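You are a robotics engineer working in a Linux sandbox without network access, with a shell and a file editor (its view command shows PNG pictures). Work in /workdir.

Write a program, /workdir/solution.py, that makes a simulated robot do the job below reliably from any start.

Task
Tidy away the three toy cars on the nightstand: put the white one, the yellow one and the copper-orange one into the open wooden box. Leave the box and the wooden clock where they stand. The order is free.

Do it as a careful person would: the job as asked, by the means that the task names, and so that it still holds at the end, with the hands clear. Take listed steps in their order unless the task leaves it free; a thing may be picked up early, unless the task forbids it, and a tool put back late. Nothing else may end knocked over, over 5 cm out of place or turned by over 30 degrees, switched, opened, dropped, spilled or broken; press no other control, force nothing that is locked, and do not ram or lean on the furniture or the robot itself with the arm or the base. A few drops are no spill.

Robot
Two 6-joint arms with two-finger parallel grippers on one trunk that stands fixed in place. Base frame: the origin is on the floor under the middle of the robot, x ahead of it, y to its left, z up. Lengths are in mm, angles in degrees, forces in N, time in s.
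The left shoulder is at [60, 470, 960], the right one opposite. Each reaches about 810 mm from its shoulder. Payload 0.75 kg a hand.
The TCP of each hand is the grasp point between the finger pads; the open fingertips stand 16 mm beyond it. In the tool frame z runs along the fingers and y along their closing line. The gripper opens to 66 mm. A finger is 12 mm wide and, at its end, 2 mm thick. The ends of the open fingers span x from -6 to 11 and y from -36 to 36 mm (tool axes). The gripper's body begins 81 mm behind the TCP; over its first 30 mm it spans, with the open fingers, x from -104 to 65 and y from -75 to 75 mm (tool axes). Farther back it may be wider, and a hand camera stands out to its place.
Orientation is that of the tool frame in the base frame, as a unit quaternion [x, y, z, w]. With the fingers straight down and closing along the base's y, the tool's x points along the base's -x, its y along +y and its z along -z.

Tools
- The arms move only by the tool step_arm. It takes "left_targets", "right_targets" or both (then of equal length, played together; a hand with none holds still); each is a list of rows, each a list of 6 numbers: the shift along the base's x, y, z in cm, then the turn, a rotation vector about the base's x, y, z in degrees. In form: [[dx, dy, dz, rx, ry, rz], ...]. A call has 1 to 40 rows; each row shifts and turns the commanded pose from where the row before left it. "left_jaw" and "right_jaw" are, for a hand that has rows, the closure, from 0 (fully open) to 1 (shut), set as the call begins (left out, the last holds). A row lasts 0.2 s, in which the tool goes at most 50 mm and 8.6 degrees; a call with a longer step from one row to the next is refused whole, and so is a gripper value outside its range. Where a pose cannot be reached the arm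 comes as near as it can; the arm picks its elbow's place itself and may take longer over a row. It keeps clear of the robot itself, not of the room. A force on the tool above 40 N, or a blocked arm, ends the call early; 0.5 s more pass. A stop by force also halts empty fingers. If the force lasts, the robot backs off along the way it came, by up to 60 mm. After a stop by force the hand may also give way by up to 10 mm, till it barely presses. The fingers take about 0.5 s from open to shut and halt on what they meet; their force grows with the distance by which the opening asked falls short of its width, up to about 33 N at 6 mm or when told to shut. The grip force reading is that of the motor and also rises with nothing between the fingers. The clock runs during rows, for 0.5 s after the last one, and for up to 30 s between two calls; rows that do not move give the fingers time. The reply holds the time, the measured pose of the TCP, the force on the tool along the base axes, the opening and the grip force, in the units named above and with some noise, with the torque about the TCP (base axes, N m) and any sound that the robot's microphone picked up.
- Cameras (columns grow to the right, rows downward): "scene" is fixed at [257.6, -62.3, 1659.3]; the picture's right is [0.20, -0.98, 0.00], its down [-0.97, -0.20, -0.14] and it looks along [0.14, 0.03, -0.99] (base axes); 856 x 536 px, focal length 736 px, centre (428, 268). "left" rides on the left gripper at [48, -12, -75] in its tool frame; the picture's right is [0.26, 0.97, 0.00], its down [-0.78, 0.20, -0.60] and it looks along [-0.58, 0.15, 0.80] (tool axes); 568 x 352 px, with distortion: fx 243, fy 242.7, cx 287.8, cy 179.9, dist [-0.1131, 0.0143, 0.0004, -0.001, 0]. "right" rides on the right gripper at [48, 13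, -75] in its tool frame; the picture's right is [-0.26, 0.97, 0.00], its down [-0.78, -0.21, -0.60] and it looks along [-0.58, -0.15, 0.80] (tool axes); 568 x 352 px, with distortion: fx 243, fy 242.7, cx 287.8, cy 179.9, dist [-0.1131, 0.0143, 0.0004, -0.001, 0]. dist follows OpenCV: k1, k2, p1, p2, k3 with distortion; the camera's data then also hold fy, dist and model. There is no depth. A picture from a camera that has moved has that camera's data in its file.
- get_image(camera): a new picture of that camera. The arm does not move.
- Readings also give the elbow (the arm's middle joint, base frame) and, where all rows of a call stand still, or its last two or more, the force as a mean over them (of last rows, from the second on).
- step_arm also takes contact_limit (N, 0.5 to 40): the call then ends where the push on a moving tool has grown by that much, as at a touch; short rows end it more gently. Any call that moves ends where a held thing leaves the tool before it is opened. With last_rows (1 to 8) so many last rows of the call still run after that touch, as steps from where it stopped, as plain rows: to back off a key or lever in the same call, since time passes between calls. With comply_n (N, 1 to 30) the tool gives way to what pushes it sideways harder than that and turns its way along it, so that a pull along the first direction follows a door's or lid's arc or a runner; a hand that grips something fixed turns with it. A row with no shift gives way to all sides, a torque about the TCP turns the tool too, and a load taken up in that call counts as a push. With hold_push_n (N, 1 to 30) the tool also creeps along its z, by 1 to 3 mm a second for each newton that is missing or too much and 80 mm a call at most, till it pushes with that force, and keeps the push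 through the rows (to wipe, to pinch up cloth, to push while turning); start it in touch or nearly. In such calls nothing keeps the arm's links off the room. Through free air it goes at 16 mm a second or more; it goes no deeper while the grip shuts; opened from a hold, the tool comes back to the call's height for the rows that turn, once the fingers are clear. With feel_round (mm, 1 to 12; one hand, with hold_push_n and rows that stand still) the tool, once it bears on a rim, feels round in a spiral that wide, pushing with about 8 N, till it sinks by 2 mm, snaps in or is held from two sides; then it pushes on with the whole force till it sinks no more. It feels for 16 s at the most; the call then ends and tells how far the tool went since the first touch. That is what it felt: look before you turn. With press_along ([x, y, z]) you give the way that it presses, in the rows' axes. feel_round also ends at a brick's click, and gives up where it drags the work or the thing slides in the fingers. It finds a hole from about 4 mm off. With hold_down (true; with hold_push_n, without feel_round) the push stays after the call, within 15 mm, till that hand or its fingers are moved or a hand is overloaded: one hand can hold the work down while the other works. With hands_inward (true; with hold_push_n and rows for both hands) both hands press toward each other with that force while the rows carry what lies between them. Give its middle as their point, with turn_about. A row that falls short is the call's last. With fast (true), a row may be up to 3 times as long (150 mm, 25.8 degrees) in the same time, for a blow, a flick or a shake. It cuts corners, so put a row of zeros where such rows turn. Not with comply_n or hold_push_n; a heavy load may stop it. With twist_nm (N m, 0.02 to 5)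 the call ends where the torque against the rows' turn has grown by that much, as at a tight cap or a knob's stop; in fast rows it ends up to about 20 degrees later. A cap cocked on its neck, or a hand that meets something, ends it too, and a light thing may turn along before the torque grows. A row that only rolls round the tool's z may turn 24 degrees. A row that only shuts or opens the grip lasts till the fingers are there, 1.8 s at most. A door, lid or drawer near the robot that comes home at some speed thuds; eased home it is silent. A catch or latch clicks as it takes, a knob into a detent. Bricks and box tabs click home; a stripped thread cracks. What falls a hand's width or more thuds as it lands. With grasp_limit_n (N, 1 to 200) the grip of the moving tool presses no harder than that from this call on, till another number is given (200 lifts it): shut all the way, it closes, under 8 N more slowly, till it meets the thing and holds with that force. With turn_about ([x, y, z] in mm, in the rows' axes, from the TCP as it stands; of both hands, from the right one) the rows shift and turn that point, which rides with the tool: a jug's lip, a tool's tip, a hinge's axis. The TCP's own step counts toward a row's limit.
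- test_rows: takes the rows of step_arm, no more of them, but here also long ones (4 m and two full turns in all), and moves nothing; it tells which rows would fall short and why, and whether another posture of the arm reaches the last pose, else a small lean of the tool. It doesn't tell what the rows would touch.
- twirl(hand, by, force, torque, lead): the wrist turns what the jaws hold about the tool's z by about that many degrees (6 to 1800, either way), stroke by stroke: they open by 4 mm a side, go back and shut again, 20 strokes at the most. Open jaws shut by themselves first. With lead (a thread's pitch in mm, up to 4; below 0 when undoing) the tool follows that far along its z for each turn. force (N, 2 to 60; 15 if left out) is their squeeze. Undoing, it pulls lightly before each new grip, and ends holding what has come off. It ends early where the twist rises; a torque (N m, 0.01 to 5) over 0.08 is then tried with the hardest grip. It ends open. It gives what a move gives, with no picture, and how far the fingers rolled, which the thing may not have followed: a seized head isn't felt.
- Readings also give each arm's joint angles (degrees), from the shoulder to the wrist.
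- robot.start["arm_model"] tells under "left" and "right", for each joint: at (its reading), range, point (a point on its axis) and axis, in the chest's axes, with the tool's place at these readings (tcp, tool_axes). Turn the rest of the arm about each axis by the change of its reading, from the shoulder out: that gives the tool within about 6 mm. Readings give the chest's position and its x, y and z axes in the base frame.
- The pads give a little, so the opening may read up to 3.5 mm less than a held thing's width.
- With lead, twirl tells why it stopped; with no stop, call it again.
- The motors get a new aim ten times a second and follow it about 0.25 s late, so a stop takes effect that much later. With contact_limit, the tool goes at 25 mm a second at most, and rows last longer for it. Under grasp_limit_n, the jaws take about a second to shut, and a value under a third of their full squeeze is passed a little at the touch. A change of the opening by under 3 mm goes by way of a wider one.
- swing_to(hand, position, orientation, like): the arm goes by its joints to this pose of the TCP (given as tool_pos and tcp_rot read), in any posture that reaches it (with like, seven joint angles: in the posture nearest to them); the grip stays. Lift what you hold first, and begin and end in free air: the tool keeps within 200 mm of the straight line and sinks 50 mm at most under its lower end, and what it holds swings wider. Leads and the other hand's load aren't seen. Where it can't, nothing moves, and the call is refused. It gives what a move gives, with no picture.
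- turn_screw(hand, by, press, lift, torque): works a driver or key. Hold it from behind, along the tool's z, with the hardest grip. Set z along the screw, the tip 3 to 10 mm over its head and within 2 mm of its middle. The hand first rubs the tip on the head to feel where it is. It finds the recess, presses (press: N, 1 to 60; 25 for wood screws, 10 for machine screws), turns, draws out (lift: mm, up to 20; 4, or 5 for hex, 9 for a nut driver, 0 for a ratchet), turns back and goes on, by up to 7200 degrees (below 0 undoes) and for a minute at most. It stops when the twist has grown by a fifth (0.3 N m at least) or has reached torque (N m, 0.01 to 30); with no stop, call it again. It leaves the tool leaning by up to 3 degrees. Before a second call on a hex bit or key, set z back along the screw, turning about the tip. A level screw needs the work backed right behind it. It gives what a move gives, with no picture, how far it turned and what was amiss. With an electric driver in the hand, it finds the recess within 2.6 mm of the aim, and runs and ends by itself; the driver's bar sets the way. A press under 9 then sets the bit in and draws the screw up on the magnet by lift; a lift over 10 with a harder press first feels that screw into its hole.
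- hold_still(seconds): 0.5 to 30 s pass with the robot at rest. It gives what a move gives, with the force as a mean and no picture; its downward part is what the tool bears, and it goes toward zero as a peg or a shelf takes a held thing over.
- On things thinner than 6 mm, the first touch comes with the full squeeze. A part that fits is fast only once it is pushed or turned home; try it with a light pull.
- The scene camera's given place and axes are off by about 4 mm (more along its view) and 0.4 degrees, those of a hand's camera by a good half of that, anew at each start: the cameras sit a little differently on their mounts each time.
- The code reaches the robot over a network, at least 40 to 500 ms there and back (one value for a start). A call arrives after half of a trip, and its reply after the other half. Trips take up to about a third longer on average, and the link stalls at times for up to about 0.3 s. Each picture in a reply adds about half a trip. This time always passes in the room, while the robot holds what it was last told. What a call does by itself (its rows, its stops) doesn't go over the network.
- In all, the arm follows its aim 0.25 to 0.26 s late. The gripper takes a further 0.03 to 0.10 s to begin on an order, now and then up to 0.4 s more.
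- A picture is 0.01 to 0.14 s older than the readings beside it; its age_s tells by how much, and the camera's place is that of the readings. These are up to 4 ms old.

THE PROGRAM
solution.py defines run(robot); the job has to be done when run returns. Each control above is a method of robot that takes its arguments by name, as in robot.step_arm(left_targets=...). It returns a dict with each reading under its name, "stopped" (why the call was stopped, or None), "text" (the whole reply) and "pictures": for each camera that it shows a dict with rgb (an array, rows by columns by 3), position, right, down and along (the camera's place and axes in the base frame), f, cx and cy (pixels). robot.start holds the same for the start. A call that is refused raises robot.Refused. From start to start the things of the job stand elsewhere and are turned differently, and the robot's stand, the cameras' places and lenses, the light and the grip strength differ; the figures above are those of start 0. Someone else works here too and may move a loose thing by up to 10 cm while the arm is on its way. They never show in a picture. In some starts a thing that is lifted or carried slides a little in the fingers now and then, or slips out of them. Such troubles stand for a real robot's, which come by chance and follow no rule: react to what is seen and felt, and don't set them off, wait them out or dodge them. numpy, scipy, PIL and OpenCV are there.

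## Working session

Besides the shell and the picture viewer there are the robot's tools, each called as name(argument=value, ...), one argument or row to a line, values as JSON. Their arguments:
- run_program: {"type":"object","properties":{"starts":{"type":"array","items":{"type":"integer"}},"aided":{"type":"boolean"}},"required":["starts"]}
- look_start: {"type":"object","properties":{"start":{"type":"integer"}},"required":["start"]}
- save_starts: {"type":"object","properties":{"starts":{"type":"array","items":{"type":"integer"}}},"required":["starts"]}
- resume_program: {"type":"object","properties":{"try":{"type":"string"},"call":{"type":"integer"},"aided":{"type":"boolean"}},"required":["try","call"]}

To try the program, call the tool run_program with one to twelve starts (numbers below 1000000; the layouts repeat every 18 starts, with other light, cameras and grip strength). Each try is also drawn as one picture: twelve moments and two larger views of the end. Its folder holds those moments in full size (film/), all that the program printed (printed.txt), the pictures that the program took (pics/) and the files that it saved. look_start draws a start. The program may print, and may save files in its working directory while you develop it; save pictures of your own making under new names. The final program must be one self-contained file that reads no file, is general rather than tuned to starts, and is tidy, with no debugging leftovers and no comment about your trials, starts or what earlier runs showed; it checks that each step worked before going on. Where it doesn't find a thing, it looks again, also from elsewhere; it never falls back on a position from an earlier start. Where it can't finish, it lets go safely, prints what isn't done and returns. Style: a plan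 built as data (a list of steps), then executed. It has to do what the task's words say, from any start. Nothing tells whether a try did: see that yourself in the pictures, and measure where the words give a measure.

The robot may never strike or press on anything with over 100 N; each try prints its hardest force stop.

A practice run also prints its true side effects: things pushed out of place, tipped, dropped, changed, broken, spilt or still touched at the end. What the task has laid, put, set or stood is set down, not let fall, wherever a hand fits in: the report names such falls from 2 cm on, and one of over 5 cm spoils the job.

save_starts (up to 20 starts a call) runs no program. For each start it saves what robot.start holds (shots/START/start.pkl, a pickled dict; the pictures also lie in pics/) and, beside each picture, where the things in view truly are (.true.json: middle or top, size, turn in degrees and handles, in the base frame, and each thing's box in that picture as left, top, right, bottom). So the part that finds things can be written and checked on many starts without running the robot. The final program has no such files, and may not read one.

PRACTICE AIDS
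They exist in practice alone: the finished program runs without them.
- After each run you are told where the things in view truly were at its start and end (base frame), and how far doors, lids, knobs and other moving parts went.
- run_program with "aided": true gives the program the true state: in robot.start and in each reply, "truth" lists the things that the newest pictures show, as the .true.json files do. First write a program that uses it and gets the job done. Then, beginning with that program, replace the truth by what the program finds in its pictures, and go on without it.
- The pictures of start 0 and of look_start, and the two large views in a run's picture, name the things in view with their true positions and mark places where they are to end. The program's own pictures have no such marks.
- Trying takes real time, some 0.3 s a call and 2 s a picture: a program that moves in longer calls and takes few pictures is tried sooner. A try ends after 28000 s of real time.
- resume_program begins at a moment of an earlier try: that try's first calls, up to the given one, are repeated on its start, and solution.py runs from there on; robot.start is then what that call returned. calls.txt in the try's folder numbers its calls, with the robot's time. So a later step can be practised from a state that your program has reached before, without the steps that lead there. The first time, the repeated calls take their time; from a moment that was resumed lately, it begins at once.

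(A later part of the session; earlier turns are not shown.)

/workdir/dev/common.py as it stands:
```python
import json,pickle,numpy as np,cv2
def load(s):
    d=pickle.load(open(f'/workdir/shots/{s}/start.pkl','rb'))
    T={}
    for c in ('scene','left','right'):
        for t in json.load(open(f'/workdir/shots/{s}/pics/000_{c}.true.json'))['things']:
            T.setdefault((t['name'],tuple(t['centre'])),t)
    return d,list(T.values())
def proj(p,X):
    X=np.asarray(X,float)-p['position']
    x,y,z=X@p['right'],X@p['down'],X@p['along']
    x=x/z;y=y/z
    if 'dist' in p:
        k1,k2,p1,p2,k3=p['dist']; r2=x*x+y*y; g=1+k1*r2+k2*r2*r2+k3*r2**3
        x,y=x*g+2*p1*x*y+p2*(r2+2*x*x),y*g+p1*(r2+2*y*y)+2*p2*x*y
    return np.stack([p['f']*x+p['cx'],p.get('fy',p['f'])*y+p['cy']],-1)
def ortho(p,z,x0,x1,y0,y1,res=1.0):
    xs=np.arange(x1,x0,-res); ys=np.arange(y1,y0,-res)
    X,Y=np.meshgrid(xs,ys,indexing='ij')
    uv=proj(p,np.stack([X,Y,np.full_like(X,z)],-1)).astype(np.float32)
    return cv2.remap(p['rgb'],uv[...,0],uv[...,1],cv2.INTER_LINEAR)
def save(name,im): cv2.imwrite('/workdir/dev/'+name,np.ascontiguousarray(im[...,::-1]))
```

```bash
cd /workdir; cat dev/tr.sh dev/hook.py dev/pics.py dev/tcar.py dev/build.sh; cd dev; ./tr.sh 030_start290 200 | grep -v "cars r"
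```

```text
#!/bin/bash
grep -v "   off\|   gap\|\] [a-z_]*$\| clock \| route . ok.*peak 0\.[0-2]\|cal drift" /workdir/runs/$1/trace.txt | sed 's/ *[0-9]*r\]/]/' | cut -c1-${2:-150}


# ======== DEV ONLY ========
import pickle as _pk, time as _tm, traceback as _tb
cv2.setNumThreads(1)
_LOG = []; _OUT = []; _T0 = _tm.time(); _STATE = {'n': 0, 't': 0, 'truth': None}
def _p(*a):
    _OUT.append(f"[{_STATE['n']:3d} {_STATE['t']:4.0f}s {_tm.time()-_T0:4.0f}r] " + ' '.join(str(x) for x in a))
def _f(P):
    return 'None' if P is None else f"({P[0,3]:.0f},{P[1,3]:.0f},{P[2,3]:.0f}|{yaw_of(P):.0f})"
def _true(P, key):
    T = [t for t in (_STATE['truth'] or []) if key in t['name']]
    if T and P is not None: return min(T, key=lambda t: np.hypot(*(P[:2, 3] - t['centre'][:2])))
def _err(P, key):
    t = _true(P, key)
    return '' if not t else f"err({P[0,3]-t['centre'][0]:.0f},{P[1,3]-t['centre'][1]:.0f}|{wrap(yaw_of(P)-t['yaw']-90*(key=='clock'),180):.0f})"
class _Robot:
    def __init__(s, r):
        s.r = r; s.start = r.start; s.Refused = r.Refused
        if len(r.start.get('pictures', {})) < 3 or 'arm_model' not in r.start:
            old = _pk.load(open('/workdir/runs/017_start82/log.pkl', 'rb'))[0][2]
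            s.start = dict(r.hold_still(seconds=0.5), arm_model=r.start.get('arm_model', old['arm_model']))
            s.start['pictures'] = {c: r.get_image(camera=c)['pictures'][c] for c in ('left', 'right', 'scene')}
        _LOG.append(('start', {}, s.start)); _STATE['truth'] = r.start.get('truth')
    def __getattr__(s, name):
        def call(**kw):
            rep = getattr(s.r, name)(**kw); _STATE['n'] += 1; _STATE['t'] = rep.get('t', _STATE['t'])
            if name == 'get_image': _STATE['truth'] = rep.get('truth')
            job = _STATE.get('job')
            extra = dict(step=_STATE.get('step'))
            if name == 'get_image' and job is not None:
                extra.update(world=None if job.world is None else _pk.loads(_pk.dumps(vars(job.world))), drift=job.hands['left'].arm.drift,
                             hands={n: dict(tool=h.tool, gap=h.gap, car=h.car, load=h.load, joints=h.joints, offsets=h.offsets) for n, h in job.hands.items()})
            _LOG.append((name, dict(kw, **extra), rep))
            if rep.get('stopped'): _p('STOPPED', rep['stopped'])
            if 'sound' in rep.get('text', '').lower(): _p('SOUND', [l for l in rep['text'].split('\n') if 'sound' in l.lower()])
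            return rep
        return call
def _wrap(owner, name, after):
    g = globals(); fn = g[name] if owner is None else getattr(owner, name)
    def w(*a, **k):
        t = _tm.time(); r = fn(*a, **k); after(r, a, k, _tm.time() - t); return r
    w.__name__ = name
    if owner is None: g[name] = w
    else: setattr(owner, name, w)
def _clr(sp, q, gap, load=None):
    m, r = sp.arm.balls(q, gap)
    if load is not None: m = np.concatenate([m, place(sp.arm.tool(q) @ load, CAR_BALLS[:, :3])], -2); r = np.r_[r, [14] * 4]
    D = [(f(local(P, m)) - r).min() for P, f, _ in sp.obstacles]
    if sp.world.box is None: D.insert(1, 999)
    return f"L{D[0]:.0f} B{D[1]:.0f} K{D[3]:.0f} C{min(D[6:-7]+[999]):.0f} o{min([D[2]]+D[4:6]+D[-7:]):.0f} J{joint_room(q).min():.0f}"
_wrap(None, 'find_room', lambda r, a, k, t: _p(f' room {_f(r[0].lamp)} {_err(r[0].lamp,"pend")} stand {_f(r[0].stand)} {r[1]:.2f}'))
_wrap(None, 'find_box', lambda r, a, k, t: _p(f' box {_f(r[0])} {_err(r[0],"box")} {r[1]:.2f}'))
_wrap(None, 'find_clock', lambda r, a, k, t: _p(f' clock {_f(r[0])} {_err(r[0],"clock")} {r[1]:.2f}'))
_wrap(None, 'find_cars', lambda r, a, k, t: _p(f' cars r{a[5]}', *[f'{n[0]} {_f(c)} {_err(c,"toy")} {s:.2f};' for n, (c, s) in r.items()]))
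_wrap(Job, 'sight', lambda r, a, k, t: _p(f' sighted {_f(r)} {_err(r,"toy")} in tool', local(a[1].tool, r[:3, 3]).round(1)))
_wrap(None, 'settle_box', lambda r, a, k, t: _p(f' sighted box {k} {_f(r)} {_err(r,"box")} rim {rim_score(a[0], r):.2f} n {len(shown_strokes(a[0], r, BOX_STROKES))} moved', (r - a[1])[:3, 3].round(), 'tilt', np.degrees(r[:2, 2]).round(1)))
_wrap(None, 'reconcile', lambda r, a, k, t: _p('  cal drift', list(a[0])[0].arm.drift[:2].round(), *[h.offsets.round(1) for h in a[0]], 'rms', np.round([np.sqrt((s.misses() ** 2).mean()) for s in a[1]], 1)[-8:]))
_sc = settle_car
def settle_car(view, world, name, pose, roll, spread, blurs, ground=1.0):
    r = _sc(view, world, name, pose, roll, spread, blurs, ground)
    if len(spread) == 4 and ground == FAINT_GROUND: _p(f'  FAINT {r[1]:.2f}')
    if len(spread) == 5:
        d = inverse(pose) @ r[0]; _p(f'  load {r[1]:.2f} moved', d[:3, 3].round(1), f'yaw {yaw_of(d):.0f} pitch {np.degrees(np.arcsin(-d[2,0])):.0f}', _err(r[0], 'toy'))
    return r
_wrap(Space, 'route', lambda r, a, k, t: _p(f' route {a[0].arm.name[0]} {"ok" if r[1] <= RISKY_ROUTE else "BAD"} x{r[1]:.2f} {_clr(a[0], r[0], *a[3:5])} peak {a[0].risk(r[0], *a[3:]).max():.2f} to {a[0].arm.tool(r[0][-1])[:3,3].round()}'))
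_wrap(Hand, 'follow', lambda r, a, k, t: _p('   off', (a[0].tool - a[0].arm.tool(a[1][-1]))[:3, 3].round(1), (a[0].joints - a[1][-1]).round(1), 'gap', a[0].gap))
def _touch(r, a, k, t):
    n = a[0].name; z = []
    for name, kw, rep in _LOG[::-1]:
        if name != 'step_arm' or len(kw[n + '_targets']) != 1: break
        z.append((-rep[n + '_tool_pos'][2], rep[n + '_force'][2]))
    z = np.array(z[::-1]); _p('   touch', r, f'z {a[0].tool[2, 3]:.1f}', ' '.join(f'{d:.1f}/{f:.0f}' for d, f in zip(np.diff(z[:, 0]), z[1:, 1])))
_wrap(Hand, 'touch', _touch)
_wrap(Hand, 'set_gap', lambda r, a, k, t: _p('   gap' if a[1] else '   shut', a[1], '->', a[0].gap))
_wrap(None, 'choose_move', lambda r, a, k, t: _p('MOVE', r and f'{r.car} {r.hand} cost {r.cost:.2f} skew {wrap(np.degrees(np.arctan2(r.grip[1,1],r.grip[0,1]))-90-yaw_of(a[0].world.cars[r.car]),180):.0f} roll {np.degrees(np.arcsin(r.grip[2,1])):.0f} tilt {r.tilt:.0f}->{r.rest.tilts:.0f} grip {_f(r.grip)} rest {_f(r.rest.spots)} {"BOX" if a[0].world.in_box(r.rest.spots[:3,3]) else f"TOW {r.hold.gap}/{r.hold.overhang}" if not r.lifted else "relay"}'))
def _placed(r, a, k, t):
    job, hand, move = a; c = _true(job.world.cars[move.car], 'toy'); b = _true(job.world.box, 'box')
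    if c and b and move.car in job.done:
        B = standing(*b['centre'], b['yaw']); B = B @ turn(2, 180 * (B[:3, 0] @ job.world.box[:3, 0] < 0)); want = local(job.world.box, move.rest.spots[:3, 3])[:2]
        _p('  PLACED wanted', want.round(), 'error', (local(B, np.array(c['centre']))[:2] - want).round(1), 'yaw', round(wrap(c['yaw'] - yaw_of(move.rest.spots), 180)))
_wrap(Job, 'confirm', _placed)
_execute = execute
def execute(job, plan):
    _STATE['job'] = job
    def steps():
        for action, *arguments in plan:
            _STATE['step'] = action.__name__
            _p(action.__name__, *[f'gripz {x.grip[2,3]:.1f} restz {x.rest.tools[2,3]:.1f} tilt {x.tilt:.0f}->{x.rest.tilts:.0f} cost {x.rest.costs:.2f}' for x in arguments if isinstance(x, Move) and action.__name__ in ('grip', 'set_down')])
            yield action, *arguments
    return _execute(job, steps())
_print = print
def print(*a):
    _p('PRINT', *a); _print(*a)
_run = run
def run(robot):
    np.set_printoptions(suppress=True, linewidth=200)
    try:
        _run(_Robot(robot))
    except Exception:
        _p(_tb.format_exc()); _print(_tb.format_exc()[-1500:])
    finally:
        _p('end'); open('trace.txt', 'w').write('\n'.join(_OUT) + '\n'); _pk.dump(_LOG, open('log.pkl', 'wb'))
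# pics.py RUN [indices]: sheet of the pictures taken
from lib import *
def runlog(r):
    r,_,s=str(r).partition(':')
    return pickle.load(open(glob.glob(f'/workdir/runs/{int(r):03d}_start{s or "*"}/log.pkl')[0],'rb'))
if __name__=='__main__':
    log=runlog(sys.argv[1]); want=[int(a) for a in sys.argv[2:]]; ims=[]; last=None
    for i,(n,kw,r) in enumerate(log):
        if n!='get_image': continue
        K=[(t['centre'][:2],t['yaw']) for t in r.get('truth',[]) if 'clock' in t['name']]
        if not want:
            print(i,kw['camera'],kw.get('step'),K if K!=last else '',end='; '); last=K or last
        if i in want:
            im=r['pictures'][kw['camera']]['rgb']
            if kw['camera']=='scene':
                v=View(r['pictures']['scene']); u=v.pixels(kw['world']['stand'][:3,3]).astype(int); x=int(np.clip(u[0]-284,0,856-568)); y=int(np.clip(u[1]-176,0,536-352)); im=im[y:y+352,x:x+568]
            im=im.copy(); cv2.putText(im,f"{i} {kw['camera']} {kw.get('step')}",(5,15),0,.5,(0,255,0)); ims.append(im)
    if ims:
        while len(ims)%3: ims.append(ims[0]*0)
        save('z.png',np.vstack([np.hstack(ims[i:i+3]) for i in range(0,len(ims),3)]))
from pics import *
R,a,b=sys.argv[1],int(sys.argv[2]),int(sys.argv[3]); h=sys.argv[4]
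log=runlog(R); last=None
for i in range(a,min(b,len(log))):
    n,kw,r=log[i]; T=[(t['centre'],t['yaw'],t.get('tilt')) for t in r.get('truth') or [] if 'toy' in t['name']]
    print(i,n[:4],kw.get('step'),r.get('t'),r.get(h+'_tool_pos'),r.get(h+'_finger_gap'),[x for x in T if x not in (last or [])], [l for l in r['text'].split('\n') if 'heard' in l.lower()],r.get('stopped') or ''); last=T
#!/bin/bash
# build.sh [dev]: concatenate the parts; with "dev" the logging hook is appended
cd /workdir; python - "$@" <<'PY'
import glob,sys
s='\n\n\n'.join(open(f).read().strip('\n') for f in sorted(glob.glob('parts/p*.py')))+'\n'
for extra in sys.argv[1:]: s+=open('dev/'+('hook' if extra=='dev' else extra)+'.py').read()
open('solution.py','w').write(s); compile(s,'solution.py','exec'); print(len(s.splitlines()),'lines')
PY
[  1    0s]  room (459,-135,0|-0) err(-8,1|85) stand (451,-175,691|0) 0.28
[  1    0s]  route l ok x0.09 L-15 B999 K252 C999 o117 J-7 peak 213.28 to [290. 387. 964.]
[  6   15s]  room (462,-131,-0|11)  stand (451,-175,691|0) 0.32
[  7   15s]  box (392,-179,691|107) err(-11,3|0) 0.34
[ 22   65s] MOVE copper right cost 0.32 skew -5 roll 5 tilt -20->-17 grip (416,8,710|17) rest (385,-181,709|121) BOX
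[ 28   94s]  box (392,-179,691|107) err(-11,3|0) 0.34
[ 29   94s]  sighted (409,7,706|25) err(-2,2|1) in tool [-10.2   0.9  63.1]
[ 31   97s]  sighted (409,7,707|25) err(-2,2|1) in tool [-2.5  0.7 32.1]
[ 31   97s] grip gripz 715.8 restz 717.9 tilt -20->-17 cost 0.16
[ 46  110s]    touch True z 711.2 4.8/6 2.5/7 3.5/7 3.6/7 3.2/8 1.1/9 0.0/10 0.2/-9 0.0/-9 -0.1/-8 -0.2/-8 -1.6/-9
[ 47  112s]    shut 0.0 -> 26.6
[ 50  121s] STOPPED stopped in row 13 (right hand): the held thing left the tool; the commanded pose is now the measured one
[ 51  123s] PRINT Trouble: the copper car slipped out of the fingers
[ 54  130s]  box (392,-179,691|107) err(-11,3|0) 0.33
[ 95  295s] MOVE yellow right cost 0.64 skew 0 roll 0 tilt -5->-5 grip (346,-421,707|153) rest (381,-332,701|-80) TOW 50.0/0.0
[ 98  312s]  box (392,-179,691|107) err(-11,3|0) 0.33
[ 99  312s]  sighted (345,-421,703|-27) err(-11,3|0) in tool [-7.7  4.4 62.3]
[101  315s]  sighted (345,-421,703|-27) err(-11,3|0) in tool [ 0.8 -1.  30. ]
[101  315s] grip gripz 709.8 restz 715.5 tilt -5->-5 cost 0.64
[112  326s]    touch True z 709.3 3.8/7 3.0/7 2.8/8 2.8/8 1.7/13 0.3/25 -0.4/-9 -1.7/-12
[113  327s]    shut 0.0 -> 26.0
[123  341s]    touch True z 709.1 2.8/6 3.4/7 0.5/13 0.2/21 -0.4/-4 -0.1/-7
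[128  347s]  sighted (384,-328,704|-80) err(-8,6|0) in tool [ 3.9  4.8 73.4]
[130  352s]  box (392,-179,691|107) err(-11,3|0) 0.33
[130  352s] MOVE yellow right cost 0.38 skew 0 roll 0 tilt -15->-14 grip (382,-331,708|100) rest (403,-172,709|-83) BOX
[133  377s]  box (392,-179,691|107) err(-11,3|0) 0.31
[134  377s]  sighted (383,-329,705|-80) err(-9,5|0) in tool [ 0.2  2.9 61.9]
[136  380s]  sighted (383,-329,705|-80) err(-9,5|0) in tool [-1.6  1.5 32.1]
[136  380s] grip gripz 712.0 restz 716.6 tilt -15->-14 cost 0.34
[147  391s]    touch True z 708.2 2.9/9 2.1/8 4.2/8 2.8/8 1.0/13 0.1/22 -0.1/-6 -0.2/-6 -0.2/-8
[148  392s]    shut 0.0 -> 26.5
[150  397s] STOPPED stopped in row 9 (right hand): the held thing left the tool; the commanded pose is now the measured one
[151  398s] PRINT Trouble: the yellow car slipped out of the fingers
[154  403s]  box (392,-179,691|107) err(-11,3|0) 0.33
[154  403s] MOVE yellow right cost 0.42 skew 0 roll 0 tilt -20->-26 grip (371,-338,708|118) rest (446,-158,709|-78) BOX
[157  426s]  box (392,-179,691|107) err(-11,3|0) 0.31
[158  426s]  sighted (369,-335,704|-61) err(-10,4|-0) in tool [ 2.3  0.1 65.1]
[160  430s]  sighted (369,-335,705|-61) err(-10,4|-0) in tool [ 1.8  0.5 30.2]
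[160  430s] grip gripz 712.0 restz 718.0 tilt -20->-26 cost 0.34
[173  442s]    touch True z 707.1 2.8/8 3.4/8 2.7/8 2.9/8 3.1/8 1.4/12 0.3/24 -0.3/-7 -0.1/-10 -1.2/-10
[174  444s]    shut 0.0 -> 26.5
[178  451s]   load 0.71 moved [2.3 0.  6.2] yaw -1 pitch 3 err(-10,3|1)
[178  451s]  sighted box {'loose': True} (393,-182,693|106) err(-10,0|-1) rim 0.33 n 108 moved [ 1. -3.  2.] tilt [-1.   0.4]
[178  451s]  sighted box {'loose': False} (392,-179,691|107) err(-11,3|-0) rim 0.34 n 110 moved [-0. -0.  0.] tilt [0. 0.]
[179  458s] set_down gripz 712.0 restz 717.0 tilt -20->-23 cost 0.45
[190  470s]    touch True z 720.0 2.9/6 3.2/6 0.9/11 1.3/10 0.4/-5 0.1/-7 0.0/-9 -0.5/-10 -0.5/-9
[192  472s]  route r ok x0.00 L16 B11 K53 C18 o131 J10 peak 0.32 to [ 450. -163.  803.]
[194  476s]  sighted (447,-160,713|-93) err(-11,3|0) in tool [-40.4 -16.1  76.6]
[194  476s]   PLACED wanted [  0. -60.] error [1.7 1.7] yaw 2
[197  483s]  box (392,-179,691|107) err(-11,3|0) 0.32
[197  483s] MOVE white left cost 0.53 skew 0 roll 0 tilt 0->0 grip (343,76,707|14) rest (356,-7,701|180) TOW 50.0/0.0
[203  511s]  box (392,-179,691|107) err(-11,3|0) 0.32
[204  511s]  sighted (343,76,700|-170) err(-10,5|-4) in tool [11.3  0.3 65.2]
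[207  516s]  sighted (342,75,699|-168) err(-11,4|-2) in tool [ 0.3 -0.2 30.3]
[207  516s] grip gripz 705.3 restz 715.0 tilt 0->0 cost 0.53
[219  528s]    touch True z 706.9 2.0/7 4.3/8 2.3/7 0.9/12 0.0/16 0.0/-5 -0.2/-5 -0.2/-6 -0.5/-6
[220  529s]    shut 0.0 -> 26.5
[230  547s]    touch True z 707.7 2.0/7 3.4/7 0.1/9 -0.1/12 -1.2/-4
[234  552s]  sighted (358,-5,699|-178) err(-9,5|-1) in tool [ 6.2 -3.1 74.2]
[237  559s]  box (392,-179,691|107) err(-11,3|0) 0.32
[237  559s] MOVE white right cost 0.29 skew 0 roll 0 tilt -10->-10 grip (356,-5,708|6) rest (403,-168,709|-111) BOX
[244  593s]  box (392,-179,691|107) err(-11,3|0) 0.31
[245  593s]  sighted (358,-5,704|-176) err(-9,5|1) in tool [ 4.  -0.2 64.9]
[247  597s]  sighted (358,-5,704|-176) err(-9,5|1) in tool [-1.1  2.3 31.7]
[247  597s] grip gripz 710.4 restz 717.8 tilt -10->-10 cost 0.19
[258  607s]    touch True z 706.5 3.2/6 2.0/6 5.1/7 3.1/6 1.4/10 0.1/11 -0.2/-4 -0.1/-4 -0.5/-5
[259  609s]    shut 0.0 -> 26.5
[266  626s]   load 0.77 moved [ 1.7 -0.1  2.8] yaw -0 pitch 7 err(-11,6|1)
[266  626s]  sighted box {'loose': True} (392,-175,696|108) err(-11,7|1) rim 0.29 n 132 moved [-1.  3.  5.] tilt [-0.  -1.4]
[266  626s]  sighted box {'loose': False} (393,-177,691|107) err(-10,5|-0) rim 0.09 n 133 moved [0. 2. 0.] tilt [0. 0.]
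[267  632s] set_down gripz 710.4 restz 717.6 tilt -10->-10 cost 0.21
[279  644s]    touch True z 718.7 4.0/4 3.7/6 2.8/7 0.3/9 1.9/10 -0.2/-6 -0.1/-7 -0.1/-9 0.0/-11 -1.4/-10
[283  650s]  sighted (403,-171,711|-105) err(-11,6|1) in tool [-27.6 -17.2  83.8]
[283  650s]   PLACED wanted [ 3. -9.] error [-1.4 -2.9] yaw -5
[286  658s]  box (392,-179,691|107) err(-11,3|0) 0.32
[286  658s] MOVE None
[286  658s] PRINT All three cars are in the box.
```

```bash
cd /workdir/dev; ./tr.sh 030_start295 170 | grep -v "cars r\|touch\|  box (\|grip gripz\|set_down gripz"
```

```text
[  1    0s]  room (466,-131,0|16) err(-4,-1|-74) stand (458,-178,691|0) 0.25
[  6   14s]  room (466,-130,-0|16) err(-4,-0|-74) stand (458,-178,691|0) 0.26
[  7   14s] MOVE white right cost 0.83 skew 0 roll 0 tilt -30->-35 grip (348,-81,708|-72) rest (521,-135,709|160) BOX
[ 14   52s]  sighted (349,-85,703|108) err(-5,-1|0) in tool [ 2.8 -7.9 69.2]
[ 16   58s]  sighted (349,-85,702|108) err(-5,-1|0) in tool [ 0.8  0.3 34.9]
[ 25   70s]    shut 0.0 -> 26.7
[ 29   79s]   load 0.31 moved [ 2.7 -0.5 -2.1] yaw 0 pitch 6 err(-3,9|-3)
[ 29   79s]  sighted box {'loose': True} (508,-124,691|167) err(-6,4|3) rim 0.25 n 71 moved [-1.  3.  0.] tilt [ 0.6 -3.2]
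[ 29   79s]  sighted box {'loose': False} (510,-127,691|164) err(-4,1|0) rim 0.25 n 68 moved [0. 0. 0.] tilt [0. 0.]
[ 49  109s]  route r ok x0.10 L10 B13 K93 C89 o96 J13 peak 0.43 to [ 507. -173.  800.]
[ 52  115s]  sighted (518,-171,709|176) err(-2,4|-0) in tool [-66.4  25.7  53.7]
[ 52  115s]   PLACED wanted [-17.  45.] error [-1.9 -1.1] yaw 6
[ 57  132s] MOVE yellow right cost 0.81 skew 15 roll -5 tilt -35->-36 grip (513,-308,710|32) rest (525,-127,709|160) BOX
[ 62  155s] PRINT Trouble: the yellow car is not where it should be
[ 67  168s] MOVE yellow right cost 0.77 skew 10 roll -5 tilt -35->-36 grip (460,-354,710|28) rest (525,-132,709|167) BOX
[ 72  192s]  sighted (465,-350,703|-160) err(-3,3|-0) in tool [ 5.7 -2.  72.4]
[ 75  198s]  sighted (464,-351,702|-160) err(-4,2|-0) in tool [-1.4 -0.1 33.2]
[ 86  210s]    shut 0.0 -> 26.5
[ 93  228s]   load 0.75 moved [ 1.2 -0.9 -0.4] yaw -0 pitch 2 err(-4,2|-0)
[ 93  228s]  sighted box {'loose': True} (508,-128,692|164) err(-6,0|0) rim 0.29 n 89 moved [-1. -1.  1.] tilt [ 0. -1.]
[ 93  228s]  sighted box {'loose': False} (509,-127,691|164) err(-5,1|0) rim 0.28 n 88 moved [-0. -0.  0.] tilt [0. 0.]
[110  255s]  route r ok x0.07 L12 B14 K130 C11 o92 J12 peak 0.36 to [ 520. -127.  799.]
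[117  274s] MOVE copper left cost 0.93 skew 0 roll 0 tilt 15->15 grip (510,59,708|120) rest (387,15,701|0) TOW 50.0/0.0
[122  299s]  sighted (511,57,700|-61) err(-7,-0|-0) in tool [-1.4 -1.7 66. ]
[124  306s]  sighted (512,57,700|-61) err(-6,0|-0) in tool [ 0.4  2.1 32.1]
[133  317s]    shut 0.0 -> 26.8
[149  344s]  sighted (386,12,698|0) err(-8,5|0) in tool [ 2.5 -3.5 81.2]
[152  351s]  route r ok x0.05 L12 B31 K58 C54 o54 J4 peak 0.36 to [522. -73. 801.]
[152  351s] MOVE copper right cost 0.58 skew 0 roll 0 tilt 35->41 grip (383,7,708|-179) rest (523,-68,709|86) BOX
[158  376s]  sighted (387,7,701|-0) err(-7,0|-0) in tool [ 0.2 -0.5 68.4]
[160  380s]  sighted (387,7,701|0) err(-7,0|0) in tool [ 0.5 -0.6 31.6]
[176  397s]    shut 0.0 -> 26.2
[177  399s]  route r ok x0.06 L12 B30 K59 C54 o54 J4 peak 0.36 to [522. -73. 801.]
[182  413s]   load 0.50 moved [ 8.3  0.  -6.6] yaw 0 pitch 2 err(-3,8|-0)
[182  413s]  sighted box {'loose': True} (511,-131,691|166) err(-3,-3|2) rim 0.19 n 83 moved [ 2. -4. -0.] tilt [0.5 0.3]
[182  413s]  sighted box {'loose': False} (510,-129,691|165) err(-4,-1|1) rim 0.20 n 83 moved [ 0. -2.  0.] tilt [0. 0.]
[182  413s]  route r ok x0.03 L10 B23 K64 C31 o80 J9 peak 0.43 to [522. -86. 801.]
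[183  419s]  route r ok x0.13 L21 B9 K51 C4 o70 J5 peak 0.37 to [522. -86. 736.]
[267  710s] MOVE None
[342  987s] MOVE None
[342  987s] PRINT Not done. Cars not seen in the box: copper.
```

```bash
cd /workdir/dev; ./tr.sh 030_start249 170 | grep -v "cars r\|grip gripz\|set_down gripz"; ls /workdir/runs/030_start249
```

```text
[  1    0s]  room (477,-128,0|1) err(7,-0|86) stand (470,-176,691|0) 0.26
[  3    7s]  route r ok x0.01 L3 B999 K239 C999 o113 J-8 peak 514.81 to [ 281. -390. 1027.]
[  7   16s]  room (476,-132,0|-0) err(7,-2|85) stand (471,-176,691|0) 0.32
[  8   16s]  box (433,-84,691|112) err(8,2|-0) 0.37
[ 28   92s] MOVE yellow right cost 0.46 skew 0 roll 0 tilt -25->-26 grip (526,-263,708|4) rest (439,-88,709|122) BOX
[ 34  120s]  box (433,-84,691|112) err(8,2|-0) 0.37
[ 35  120s]  sighted (523,-270,701|-176) err(1,-4|-4) in tool [-7.   6.6 64.5]
[ 37  124s]  sighted (522,-272,702|-176) err(-0,-6|-4) in tool [-0.9  0.1 30.7]
[ 48  135s]    touch True z 708.5 2.7/9 3.5/8 3.0/8 2.4/9 0.5/14 0.1/18 -0.4/-6 0.3/-6 -0.9/-8
[ 49  137s]    shut 0.0 -> 26.8
[ 53  146s]   load 0.77 moved [2.3 2.3 0.6] yaw -1 pitch 2 err(-4,-4|-5)
[ 53  146s]  sighted box {'loose': True} (426,-82,684|108) err(1,4|-4) rim 0.25 n 93 moved [-8.  2. -7.] tilt [ 4.1 -1.8]
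[ 53  146s]  sighted box {'loose': False} (433,-84,691|112) err(8,2|-0) rim 0.27 n 90 moved [-1. -0.  0.] tilt [0. 0.]
[ 63  163s]    touch True z 726.1 3.9/7 3.2/8 1.1/5 0.4/9 -0.4/-3 -0.6/-3
[ 70  180s]  box (433,-84,691|112) err(8,2|-0) 0.35
[ 76  205s] MOVE white left cost 0.94 skew 0 roll 0 tilt -10->-10 grip (387,70,708|-150) rest (351,42,701|40) TOW 50.0/0.0
[ 80  223s]  box (433,-84,691|112) err(8,2|-0) 0.37
[ 81  223s]  sighted (385,70,700|32) err(7,3|2) in tool [13.1  2.9 70.4]
[ 83  227s]  sighted (385,70,701|31) err(7,3|1) in tool [-0.   2.4 32. ]
[ 94  238s]    touch True z 709.2 2.9/6 2.1/7 2.6/7 0.2/13 0.3/13 -0.1/-4 0.0/-6 -0.2/-7 -0.4/-7
[ 95  240s]    shut 0.0 -> 26.4
[102  248s]    touch True z 711.6 3.4/6 0.1/9 0.1/12 -0.2/-4 -0.5/-4
[106  253s]  sighted (352,39,702|40) err(8,1|1) in tool [-1.  -2.9 76.2]
[109  260s]  box (433,-84,691|112) err(8,2|-0) 0.35
[118  296s] MOVE white right cost 0.72 skew 0 roll 0 tilt -10->-10 grip (350,39,708|39) rest (388,-111,709|-171) BOX
[125  322s]  box (434,-84,691|112) err(9,2|-0) 0.26
[126  322s]  sighted (353,40,706|42) err(-26,-0|3) in tool [25.5 19.1 65.6]
[129  330s]  sighted (354,42,708|40) err(-25,2|1) in tool [ 4.8 -1.3 30.3]
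[132  337s]  sighted (353,41,708|41) err(-26,1|2) in tool [ 0.6 -1.8 29.5]
[142  351s]    touch True z 714.8 1.9/8 1.4/8 2.9/8 4.0/9 1.0/12 0.0/16 -0.2/-5 -0.3/-6
[143  352s]    shut 0.0 -> 26.3
[147  362s]   load 0.79 moved [-1.2 -2.6  2.3] yaw -1 pitch 0 err(-5,2|0)
[147  362s]  sighted box {'loose': True} (431,-89,695|113) err(6,-2|1) rim 0.27 n 113 moved [-3. -5.  4.] tilt [-0.4  4.4]
[147  362s]  sighted box {'loose': False} (433,-85,691|113) err(8,2|1) rim 0.22 n 117 moved [-1. -1.  0.] tilt [0. 0.]
[156  379s]    touch True z 724.1 2.8/7 0.9/8 0.4/11 -0.4/-5 -0.1/-6
[161  388s]  sighted (402,-123,713|11) err(-2,-2|-1) in tool [-27.   22.4  82.7]
[161  388s]   PLACED wanted [-6. 56.] error [-15.  -24.5] yaw -1
[165  398s]  box (434,-88,691|113) err(9,2|1) 0.35
[173  426s] MOVE copper left cost 1.13 skew -5 roll 5 tilt -15->-15 grip (552,72,710|-10) rest (376,42,701|180) TOW 50.0/0.0
[177  438s]  box (434,-88,691|112) err(9,2|0) 0.34
[178  438s]  sighted (552,66,698|-6) err(11,8|2) in tool [-2.2  6.2 73.4]
[180  442s]  sighted (552,65,698|-6) err(11,7|2) in tool [-0.9  0.3 34. ]
[188  451s]    touch True z 710.7 3.3/8 2.8/8 3.4/8 0.0/11 0.0/13 -2.7/-0
[189  453s]    shut 0.0 -> 26.6
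[201  477s]    touch True z 712.2 3.2/6 0.1/10 0.3/12 -0.2/-2 -0.5/-4
[205  482s]  sighted (376,48,699|-1) err(13,10|2) in tool [-3.5 -4.3 80.6]
[208  488s]  box (434,-88,691|113) err(9,2|1) 0.35
[215  514s] MOVE copper right cost 0.62 skew 0 roll 0 tilt 25->33 grip (366,38,708|177) rest (498,-87,709|-9) BOX
[220  533s]  box (434,-88,691|112) err(9,2|0) 0.35
[221  533s]  sighted (343,40,706|-3) err(-20,2|-0) in tool [22.5  1.  51.8]
[223  540s]  sighted (344,42,705|-3) err(-19,4|-0) in tool [-1.   1.3 31.8]
[232  551s]    touch True z 719.5 2.8/8 1.0/9 0.1/14 -0.1/18 -0.1/-1 -0.3/-4 -0.3/-3
[233  553s]    shut 0.0 -> 26.7
[237  561s]   load 0.66 moved [-6.1  1.3 -5.3] yaw -5 pitch 12 err(6,16|-3)
[237  561s]  sighted box {'loose': True} (436,-93,695|110) err(11,-3|-2) rim -0.00 n 55 moved [ 3. -5.  4.] tilt [-4.1  2.1]
[237  561s] PRINT Trouble: the box is not where it should be
[241  569s]   load 0.78 moved [0.1 0.8 2.9] yaw 3 pitch -8 err(-24,4|-1)
[249  578s]    touch True z 720.5 3.0/4 1.8/7 3.2/7 0.1/10 0.0/12 -0.5/-4
[256  595s]  box (434,-88,691|112) err(9,2|0) 0.35
[256  595s] MOVE copper right cost 0.78 skew 0 roll 0 tilt 30->37 grip (368,45,708|179) rest (496,-78,709|-2) BOX
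[261  623s]  box (434,-88,691|112) err(9,2|0) 0.35
[262  623s]  sighted (351,46,707|-1) err(-14,3|-0) in tool [17.   0.8 52.5]
[264  630s]  sighted (349,48,704|178) err(-16,5|-1) in tool [ 4.6 -0.5 33.8]
[271  642s]    touch True z 723.7 0.2/12 0.0/15 0.0/20 -0.3/-2 -0.3/-2
[271  642s] PRINT Trouble: the right hand met something above the copper car
[277  657s]  box (434,-88,691|112) err(9,2|0) 0.35
[277  657s] MOVE copper right cost 0.89 skew -5 roll 0 tilt 20->32 grip (369,45,708|174) rest (494,-79,709|-9) BOX
[283  684s]  box (434,-88,691|112) err(9,2|0) 0.34
[284  684s]  sighted (346,46,709|-2) err(-19,3|-1) in tool [25.6 -3.  52. ]
[286  691s]  sighted (352,48,705|177) err(-13,5|-2) in tool [-3.1  2.2 41.2]
[293  703s]    touch True z 728.6 0.0/10 0.1/15 0.1/19 -0.4/-3 -2.1/-3
[293  703s] PRINT Trouble: the right hand met something above the copper car
[300  719s]  box (434,-88,691|112) err(9,2|0) 0.35
[300  719s]  route r ok x0.02 L17 B28 K167 C59 o58 J13 peak 0.30 to [490. -74. 802.]
[300  719s] MOVE copper right cost 0.88 skew 5 roll 5 tilt 30->35 grip (368,44,710|-179) rest (494,-74,709|11) BOX
[306  748s]  box (434,-88,691|113) err(9,2|1) 0.32
[307  748s]  sighted (365,48,706|-2) err(-0,5|-1) in tool [ 5.2  2.8 62.1]
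[309  756s]  sighted (363,51,706|174) err(-2,8|-5) in tool [ 3.9  3.5 34.1]
[323  775s]    touch True z 730.9 -0.1/23 0.0/3 -0.1/-1 -0.1/0 0.0/-3 -0.1/-3 -0.2/-5 -0.1/-9 0.0/-8 -0.1/-9
[323  775s] PRINT Trouble: the right hand met something above the copper car
[330  790s]  box (434,-88,691|112) err(9,2|0) 0.35
[330  790s] MOVE copper right cost 0.94 skew 5 roll 0 tilt -5->0 grip (372,45,707|4) rest (476,-308,701|160) relay
[337  824s]  box (434,-88,691|112) err(9,2|0) 0.24
[338  824s] PRINT Trouble: the copper car is not where it should be
[344  842s]  box (434,-88,691|112) err(9,2|0) 0.35
[350  864s] MOVE copper left cost 0.97 skew 0 roll 0 tilt 20->29 grip (365,41,708|178) rest (495,-60,709|-58) BOX
[354  877s]  box (434,-88,691|112) err(9,2|0) 0.35
[355  877s]  sighted (377,55,697|1) err(12,12|2) in tool [-5.6 14.9 74.5]
[357  882s]  sighted (379,54,697|1) err(14,11|2) in tool [-2.6  0.3 32.7]
[364  893s]    touch True z 707.8 2.6/7 2.7/7 2.0/10 0.1/14 -1.2/-2
[365  894s]    shut 0.0 -> 26.7
[369  902s]   load 0.61 moved [-0.4 -0.4 -9.9] yaw 0 pitch 3 err(14,8|2)
[369  902s]  sighted box {'loose': True} (440,-92,680|113) err(15,-2|1) rim 0.22 n 70 moved [  6.  -5. -11.] tilt [-1.3  0.9]
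[369  902s]  sighted box {'loose': False} (432,-87,691|113) err(7,3|1) rim 0.22 n 61 moved [-1.  1.  0.] tilt [0. 0.]
[369  902s] PRINT Trouble: the left hand finds no good place in the box
[374  916s]   load 0.76 moved [ 0.5  0.4 -2.6] yaw 1 pitch 2 err(17,13|4)
[383  926s]    touch True z 720.2 2.4/6 3.9/6 3.1/7 1.9/9 0.2/12 -0.4/-4 -0.3/-6
[389  936s]  box (434,-88,691|112) err(9,2|0) 0.35
[395  957s] MOVE copper right cost 1.08 skew 0 roll -5 tilt -5->-14 grip (367,38,710|-3) rest (385,-76,709|-130) BOX
[400  974s]  box (434,-88,691|113) err(9,2|1) 0.24
[401  974s] PRINT Trouble: the copper car is not where it should be
[407  992s]  box (434,-88,691|113) err(9,2|1) 0.35
[413 1016s]  route r ok x0.07 L13 B23 K192 C60 o43 J6 peak 0.45 to [392. -78. 802.]
[413 1016s] MOVE copper right cost 1.20 skew 5 roll 5 tilt 15->21 grip (365,38,710|-179) rest (393,-75,709|55) BOX
[418 1033s]  box (434,-88,691|113) err(9,2|1) 0.24
[419 1033s]  sighted (348,47,706|-1) err(-16,5|0) in tool [19.2  7.  60.4]
[421 1039s]  sighted (349,50,708|0) err(-15,8|1) in tool [-1.4  4.1 32.3]
[427 1049s]    touch True z 728.2 0.8/10 0.1/16 -0.5/-4 -0.2/-3
[427 1049s] PRINT Trouble: the right hand met something above the copper car
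[434 1065s]  box (434,-88,691|112) err(9,2|0) 0.35
[443 1096s] MOVE copper right cost 1.33 skew 0 roll 0 tilt 10->9 grip (370,54,708|-179) rest (377,-80,709|44) BOX
[449 1116s]  box (434,-88,691|112) err(9,2|0) 0.28
[450 1116s]  sighted (344,47,711|-0) err(-20,5|1) in tool [27.8 -7.3 52.3]
[452 1121s]  sighted (336,51,712|179) err(-28,9|0) in tool [ 8.6  4.1 29.1]
[454 1125s]  sighted (340,50,709|179) err(-24,8|0) in tool [-4.  -0.9 32.6]
[459 1134s] STOPPED stopped in row 1 (right hand): the force on the tool passed its limit at 40 N (the readings are from after the stop); the commanded pose is now the me
[460 1136s] PRINT Trouble: the right arm was stopped: stopped in row 1 (right hand): the force on the tool passed its limit at 40 N (the readings are from after the stop)
[467 1151s]  box (434,-88,691|112) err(9,2|0) 0.35
[475 1185s]  route r ok x0.06 L11 B25 K207 C66 o43 J9 peak 0.54 to [389. -79. 804.]
[475 1185s] MOVE copper right cost 1.24 skew 0 roll 5 tilt 0->-6 grip (359,36,709|179) rest (390,-78,709|165) BOX
[480 1202s]  box (434,-88,691|112) err(9,2|0) 0.16
[481 1202s]  sighted (339,50,708|1) err(-25,8|2) in tool [20.5 12.6 62.3]
[483 1208s]  sighted (343,51,711|2) err(-21,9|3) in tool [-3.  -1.5 29.3]
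[489 1218s]    touch True z 730.1 1.7/9 0.0/12 0.0/17 -1.8/-1
[489 1218s] PRINT Trouble: the right hand met something above the copper car
[495 1232s]  box (434,-88,691|112) err(9,2|0) 0.35
[501 1257s] MOVE copper right cost 1.31 skew -5 roll 0 tilt -5->-15 grip (361,37,707|174) rest (384,-75,709|-137) BOX
[507 1275s]  box (434,-88,691|112) err(9,2|0) 0.16
[508 1275s]  sighted (338,50,713|2) err(-26,8|3) in tool [25.2 11.1 57.6]
[510 1281s]  sighted (337,50,711|-179) err(-27,8|2) in tool [ 0.7 -0.9 32.9]
[514 1290s] STOPPED stopped in row 1 (right hand): the force on the tool passed its limit at 40 N (the readings are from after the stop); the commanded pose is now the me
[515 1291s] PRINT Trouble: the right arm was stopped: stopped in row 1 (right hand): the force on the tool passed its limit at 40 N (the readings are from after the stop)
[522 1307s]  box (434,-88,691|112) err(9,2|0) 0.35
[531 1340s]  route r ok x0.13 L19 B18 K177 C59 o26 J3 peak 0.31 to [394. -75. 804.]
[531 1340s] MOVE copper left cost 1.37 skew 0 roll 0 tilt -5->-5 grip (373,55,707|-179) rest (351,17,701|-60) TOW 50.0/0.0
[535 1352s]  box (434,-88,691|112) err(9,2|0) 0.34
[536 1352s]  sighted (371,48,702|-0) err(7,6|1) in tool [ 1.7 -5.5 66. ]
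[538 1356s]  sighted (374,48,700|-0) err(10,6|1) in tool [-3.3  1.7 33.4]
[546 1364s]    touch True z 711.5 3.1/7 1.7/9 0.1/13 0.0/16 -0.3/-4 -0.3/-4
[547 1366s]    shut 0.0 -> 26.5
[555 1377s]    touch True z 713.6 3.1/7 2.3/8 0.1/8 -0.4/-3 -1.3/-3
[559 1382s]  sighted (349,17,701|-76) err(7,11|1) in tool [-1.7 -1.2 78.7]
[562 1389s]  box (434,-88,691|112) err(9,2|0) 0.35
[570 1424s] MOVE copper right cost 1.08 skew 0 roll 0 tilt -5->-16 grip (352,19,707|-74) rest (392,-72,709|-121) BOX
[576 1444s]  box (434,-88,691|112) err(9,2|0) 0.27
[577 1444s] PRINT Trouble: the copper car is not where it should be
[584 1465s]  box (434,-88,691|112) err(9,2|0) 0.35
[592 1500s] MOVE copper right cost 1.05 skew -5 roll 0 tilt 5->1 grip (352,19,707|101) rest (390,-76,709|162) BOX
[597 1518s]  box (434,-88,691|112) err(9,2|0) 0.25
[598 1518s] PRINT Trouble: the copper car is not where it should be
[604 1535s]  box (434,-88,691|113) err(9,2|1) 0.35
[612 1569s] MOVE copper right cost 0.99 skew -5 roll 5 tilt -5->-14 grip (352,18,710|101) rest (389,-74,709|-132) BOX
[617 1586s]  box (434,-88,691|112) err(9,2|0) 0.21
[618 1586s]  sighted (320,8,710|-75) err(-22,2|2) in tool [ -3.3 -35.1  56.1]
[621 1594s]   FAINT 0.49
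[621 1594s]  sighted (324,12,717|-75) err(-18,6|2) in tool [ 5.5  4.9 22.4]
[623 1599s]   FAINT 0.57
[623 1599s]  sighted (323,12,718|-75) err(-19,6|2) in tool [ 2.1 -0.  29.6]
[635 1614s]    touch True z 725.4 2.6/6 2.9/7 2.5/7 3.0/8 0.0/12 0.0/17 -0.2/-4 -0.1/-6 -0.1/-6 -0.4/-8
[636 1615s]    shut 0.0 -> 26.4
[641 1626s]   load 0.63 moved [0.2 2.3 0.4] yaw -2 pitch -2 err(-21,26|1)
[641 1626s]  sighted box {'loose': True} (431,-79,684|118) err(6,11|6) rim 0.02 n 56 moved [-3.  8. -7.] tilt [1.  0.6]
[641 1626s]  route r ok x0.00 L8 B18 K184 C21 o69 J2 peak 0.74 to [392. -73. 803.]
[642 1633s]  route r ok x0.24 L8 B4 K183 C3 o67 J2 peak 0.83 to [392. -73. 734.]
[649 1644s]    touch True z 732.8 0.2/14 0.3/18 -0.6/-0
[652 1649s]  route r ok x0.16 L-1 B4 K183 C9 o54 J3 peak 1.46 to [391. -76. 802.]
[655 1655s]  sighted (387,-61,714|-114) err(-28,21|2) in tool [-27.   -7.1  82.5]
[655 1655s]   PLACED wanted [31. 33.] error [-20.  -26.5] yaw 0
[655 1655s]  route r ok x0.07 L10 B24 K181 C58 o57 J8 peak 0.64 to [ 326. -423.  964.]
[658 1665s]  box (434,-89,691|112) err(9,1|0) 0.34
[658 1665s] MOVE None
[658 1665s] PRINT All three cars are in the box.
calls.txt
film
film.png
log.pkl
pics
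printed.txt
solution.py
trace.txt
```

```bash
cd /workdir/dev; grep "cal drift\| sighted (" ../runs/030_start249/trace.txt | sed 's/ *[0-9]*r\]/]/' | cut -c1-190 | head -50; cat lib.py; cat twatch.py
```

```text
[ 35  120s]  sighted (523,-270,701|-176) err(1,-4|-4) in tool [-7.   6.6 64.5]
[ 37  124s]  sighted (522,-272,702|-176) err(-0,-6|-4) in tool [-0.9  0.1 30.7]
[ 53  146s]   cal drift [-2.  1.] [ 0.  0.  0.  0. -0.  0.] [ 0.3 -0.3 -0.1 -3.6  0.1 -1.7] rms [0.2]
[ 81  223s]   cal drift [1. 1.] [ 0.3 -0.1 -0.1  1.6 -0.6  0.7] [ 0.4 -0.3 -0.1 -3.1  0.4 -2. ] rms [0.2 0.4]
[ 81  223s]  sighted (385,70,700|32) err(7,3|2) in tool [13.1  2.9 70.4]
[ 83  227s]   cal drift [2. 0.] [ 0.3 -0.1 -0.1  1.6 -0.4  1.1] [ 0.5 -0.4 -0.1 -3.   0.4 -2. ] rms [0.2 0.3 0.3]
[ 83  227s]  sighted (385,70,701|31) err(7,3|1) in tool [-0.   2.4 32. ]
[106  253s]  sighted (352,39,702|40) err(8,1|1) in tool [-1.  -2.9 76.2]
[126  322s]   cal drift [17.  5.] [-0.6  0.1  0.1  0.2  0.8  0.7] [ 4.1 -0.3 -1.2 -1.7  7.7 -1.9] rms [3.5 0.4 0.4 1.7]
[126  322s]  sighted (353,40,706|42) err(-26,-0|3) in tool [25.5 19.1 65.6]
[129  330s]   cal drift [11.  2.] [-0.2  0.   0.   0.7  0.5  0.8] [ 4.  -0.3 -1.3 -2.4  7.1 -1.7] rms [3.9 0.3 0.3 2.3 1.7]
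[129  330s]  sighted (354,42,708|40) err(-25,2|1) in tool [ 4.8 -1.3 30.3]
[132  337s]   cal drift [10.  2.] [-0.2 -0.   0.   0.8  0.4  0.9] [ 3.9 -0.2 -1.3 -2.7  7.1 -1.6] rms [4.  0.3 0.3 2.6 1.3 1.2]
[132  337s]  sighted (353,41,708|41) err(-26,1|2) in tool [ 0.6 -1.8 29.5]
[147  362s]   cal drift [11. -2.] [0.  0.  0.1 1.1 1.1 0.7] [ 4.1  0.5 -2.6 -2.3  7.4 -1.7] rms [3.5 0.3 0.3 2.  1.7 1.5 1.9]
[161  388s]  sighted (402,-123,713|11) err(-2,-2|-1) in tool [-27.   22.4  82.7]
[178  438s]  sighted (552,66,698|-6) err(11,8|2) in tool [-2.2  6.2 73.4]
[180  442s]  sighted (552,65,698|-6) err(11,7|2) in tool [-0.9  0.3 34. ]
[205  482s]  sighted (376,48,699|-1) err(13,10|2) in tool [-3.5 -4.3 80.6]
[221  533s]  sighted (343,40,706|-3) err(-20,2|-0) in tool [22.5  1.  51.8]
[223  540s]  sighted (344,42,705|-3) err(-19,4|-0) in tool [-1.   1.3 31.8]
[262  623s]   cal drift [12.  1.] [-0.2  0.   0.1  0.8  0.8  0.8] [ 4.1 -0.  -1.9 -2.4  7.4 -1.5] rms [3.5 0.3 0.3 2.2 2.3 2.  2.1 7.9]
[262  623s]  sighted (351,46,707|-1) err(-14,3|-0) in tool [17.   0.8 52.5]
[264  630s]   cal drift [16.  2.] [-0.4  0.1  0.1  0.5  1.   0.7] [ 4.2 -0.6 -1.  -2.3  7.2 -1.2] rms [ 0.3  0.4  2.8  2.7  2.4  2.5  6.6 10.2]
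[264  630s]  sighted (349,48,704|178) err(-16,5|-1) in tool [ 4.6 -0.5 33.8]
[284  684s]   cal drift [17.  5.] [-0.6  0.1  0.1  0.2  0.8  0.7] [ 4.1 -1.2 -0.3 -2.4  7.1 -0.9] rms [ 0.4  3.8  3.4  3.1  2.7  5.   8.6 13.1]
[284  684s]  sighted (346,46,709|-2) err(-19,3|-1) in tool [25.6 -3.  52. ]
[286  691s]   cal drift [18.  7.] [-0.8  0.1  0.1 -0.   0.7  0.7] [ 4.3 -1.6  0.3 -3.1  7.2 -0.1] rms [ 5.   3.6  3.3  2.9  3.3  6.9 11.4  8.5]
[286  691s]  sighted (352,48,705|177) err(-13,5|-2) in tool [-3.1  2.2 41.2]
[307  748s]   cal drift [21.  5.] [-0.9  0.1  0.1 -0.1  1.2  0.6] [ 4.4 -1.8  0.6 -2.7  7.  -0.1] rms [ 3.7  3.4  3.2  3.2  6.6 11.2  8.2  2.7]
[307  748s]  sighted (365,48,706|-2) err(-0,5|-1) in tool [ 5.2  2.8 62.1]
[309  756s]   cal drift [26.  4.] [-1.   0.1  0.2 -0.2  2.   0.3] [ 4.6 -2.3  1.2 -2.1  6.5 -0.3] rms [ 3.6  3.8  3.   6.  10.9  7.7  2.   4.5]
[309  756s]  sighted (363,51,706|174) err(-2,8|-5) in tool [ 3.9  3.5 34.1]
[355  877s]  sighted (377,55,697|1) err(12,12|2) in tool [-5.6 14.9 74.5]
[357  882s]  sighted (379,54,697|1) err(14,11|2) in tool [-2.6  0.3 32.7]
[369  902s]   cal drift [26.  4.] [-0.7 -0.3  0.  -1.1  2.7  0.8] [ 4.6 -2.4  1.3 -2.1  6.5 -0.2] rms [ 3.7  3.   6.  10.9  7.7  2.1  4.6  1.2]
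[419 1033s]  sighted (348,47,706|-1) err(-16,5|0) in tool [19.2  7.  60.4]
[421 1039s]  sighted (349,50,708|0) err(-15,8|1) in tool [-1.4  4.1 32.3]
[450 1116s]  sighted (344,47,711|-0) err(-20,5|1) in tool [27.8 -7.3 52.3]
[452 1121s]  sighted (336,51,712|179) err(-28,9|0) in tool [ 8.6  4.1 29.1]
[454 1125s]  sighted (340,50,709|179) err(-24,8|0) in tool [-4.  -0.9 32.6]
[481 1202s]  sighted (339,50,708|1) err(-25,8|2) in tool [20.5 12.6 62.3]
[483 1208s]  sighted (343,51,711|2) err(-21,9|3) in tool [-3.  -1.5 29.3]
[508 1275s]  sighted (338,50,713|2) err(-26,8|3) in tool [25.2 11.1 57.6]
[510 1281s]  sighted (337,50,711|-179) err(-27,8|2) in tool [ 0.7 -0.9 32.9]
[536 1352s]  sighted (371,48,702|-0) err(7,6|1) in tool [ 1.7 -5.5 66. ]
[538 1356s]  sighted (374,48,700|-0) err(10,6|1) in tool [-3.3  1.7 33.4]
[559 1382s]  sighted (349,17,701|-76) err(7,11|1) in tool [-1.7 -1.2 78.7]
[618 1586s]  sighted (320,8,710|-75) err(-22,2|2) in tool [ -3.3 -35.1  56.1]
[621 1594s]  sighted (324,12,717|-75) err(-18,6|2) in tool [ 5.5  4.9 22.4]
import glob,sys,time
for _f in sorted(glob.glob('/workdir/parts/p*.py')): exec(compile(open(_f).read(),_f,'exec'))
from common import load,save,pickle
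def draw(im,view,pose,strokes,col,k=1):
    U=(view.pixels(place(pose,strokes.reshape(-1,3))).reshape(-1,2,2)+.5)*k-.5
    for a,b in (U*16).astype(int): cv2.line(im,tuple(a.tolist()),tuple(b.tolist()),col,1,cv2.LINE_AA,4)
from pics import *
for f in sorted(glob.glob('/workdir/runs/02[017]*/log.pkl'))[int(sys.argv[1])::2]:
    L=pickle.load(open(f,'rb'))
    class R: pass
    R.start=L[0][2]; job=Job(R); scene=None
    for i,(n,kw,r) in enumerate(L):
        if n!='get_image': continue
        if kw['camera']=='scene': scene=r
        if kw.get('step')!='choose_grip': continue
        job.world=W=World(**kw['world']); job.room_known=True
        for nm,h in job.hands.items():
            d=kw['hands'][nm]; h.joints=d['joints']; h.aim=h.joints; h.offsets=d['offsets']; h.gap=d['gap']; h.arm.drift=kw['drift']
        P=dict(scene['pictures']['scene']); v=View(P); h=job.hands[kw['camera']]; m,rr=h.arm.balls(h.joints,h.gap); v.cover_balls(m,rr); rgb=P['rgb'].copy(); rgb[v.clear==0]=55; P['rgb']=rgb
        R.get_image=staticmethod(lambda camera:{'pictures':{'scene':P}})
        p,sc=find_box(job.view('scene'),W)
        print(f.split('/')[-2],i,f'{sc:.2f} off {apart(p,W.box):.0f}',flush=True)
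```

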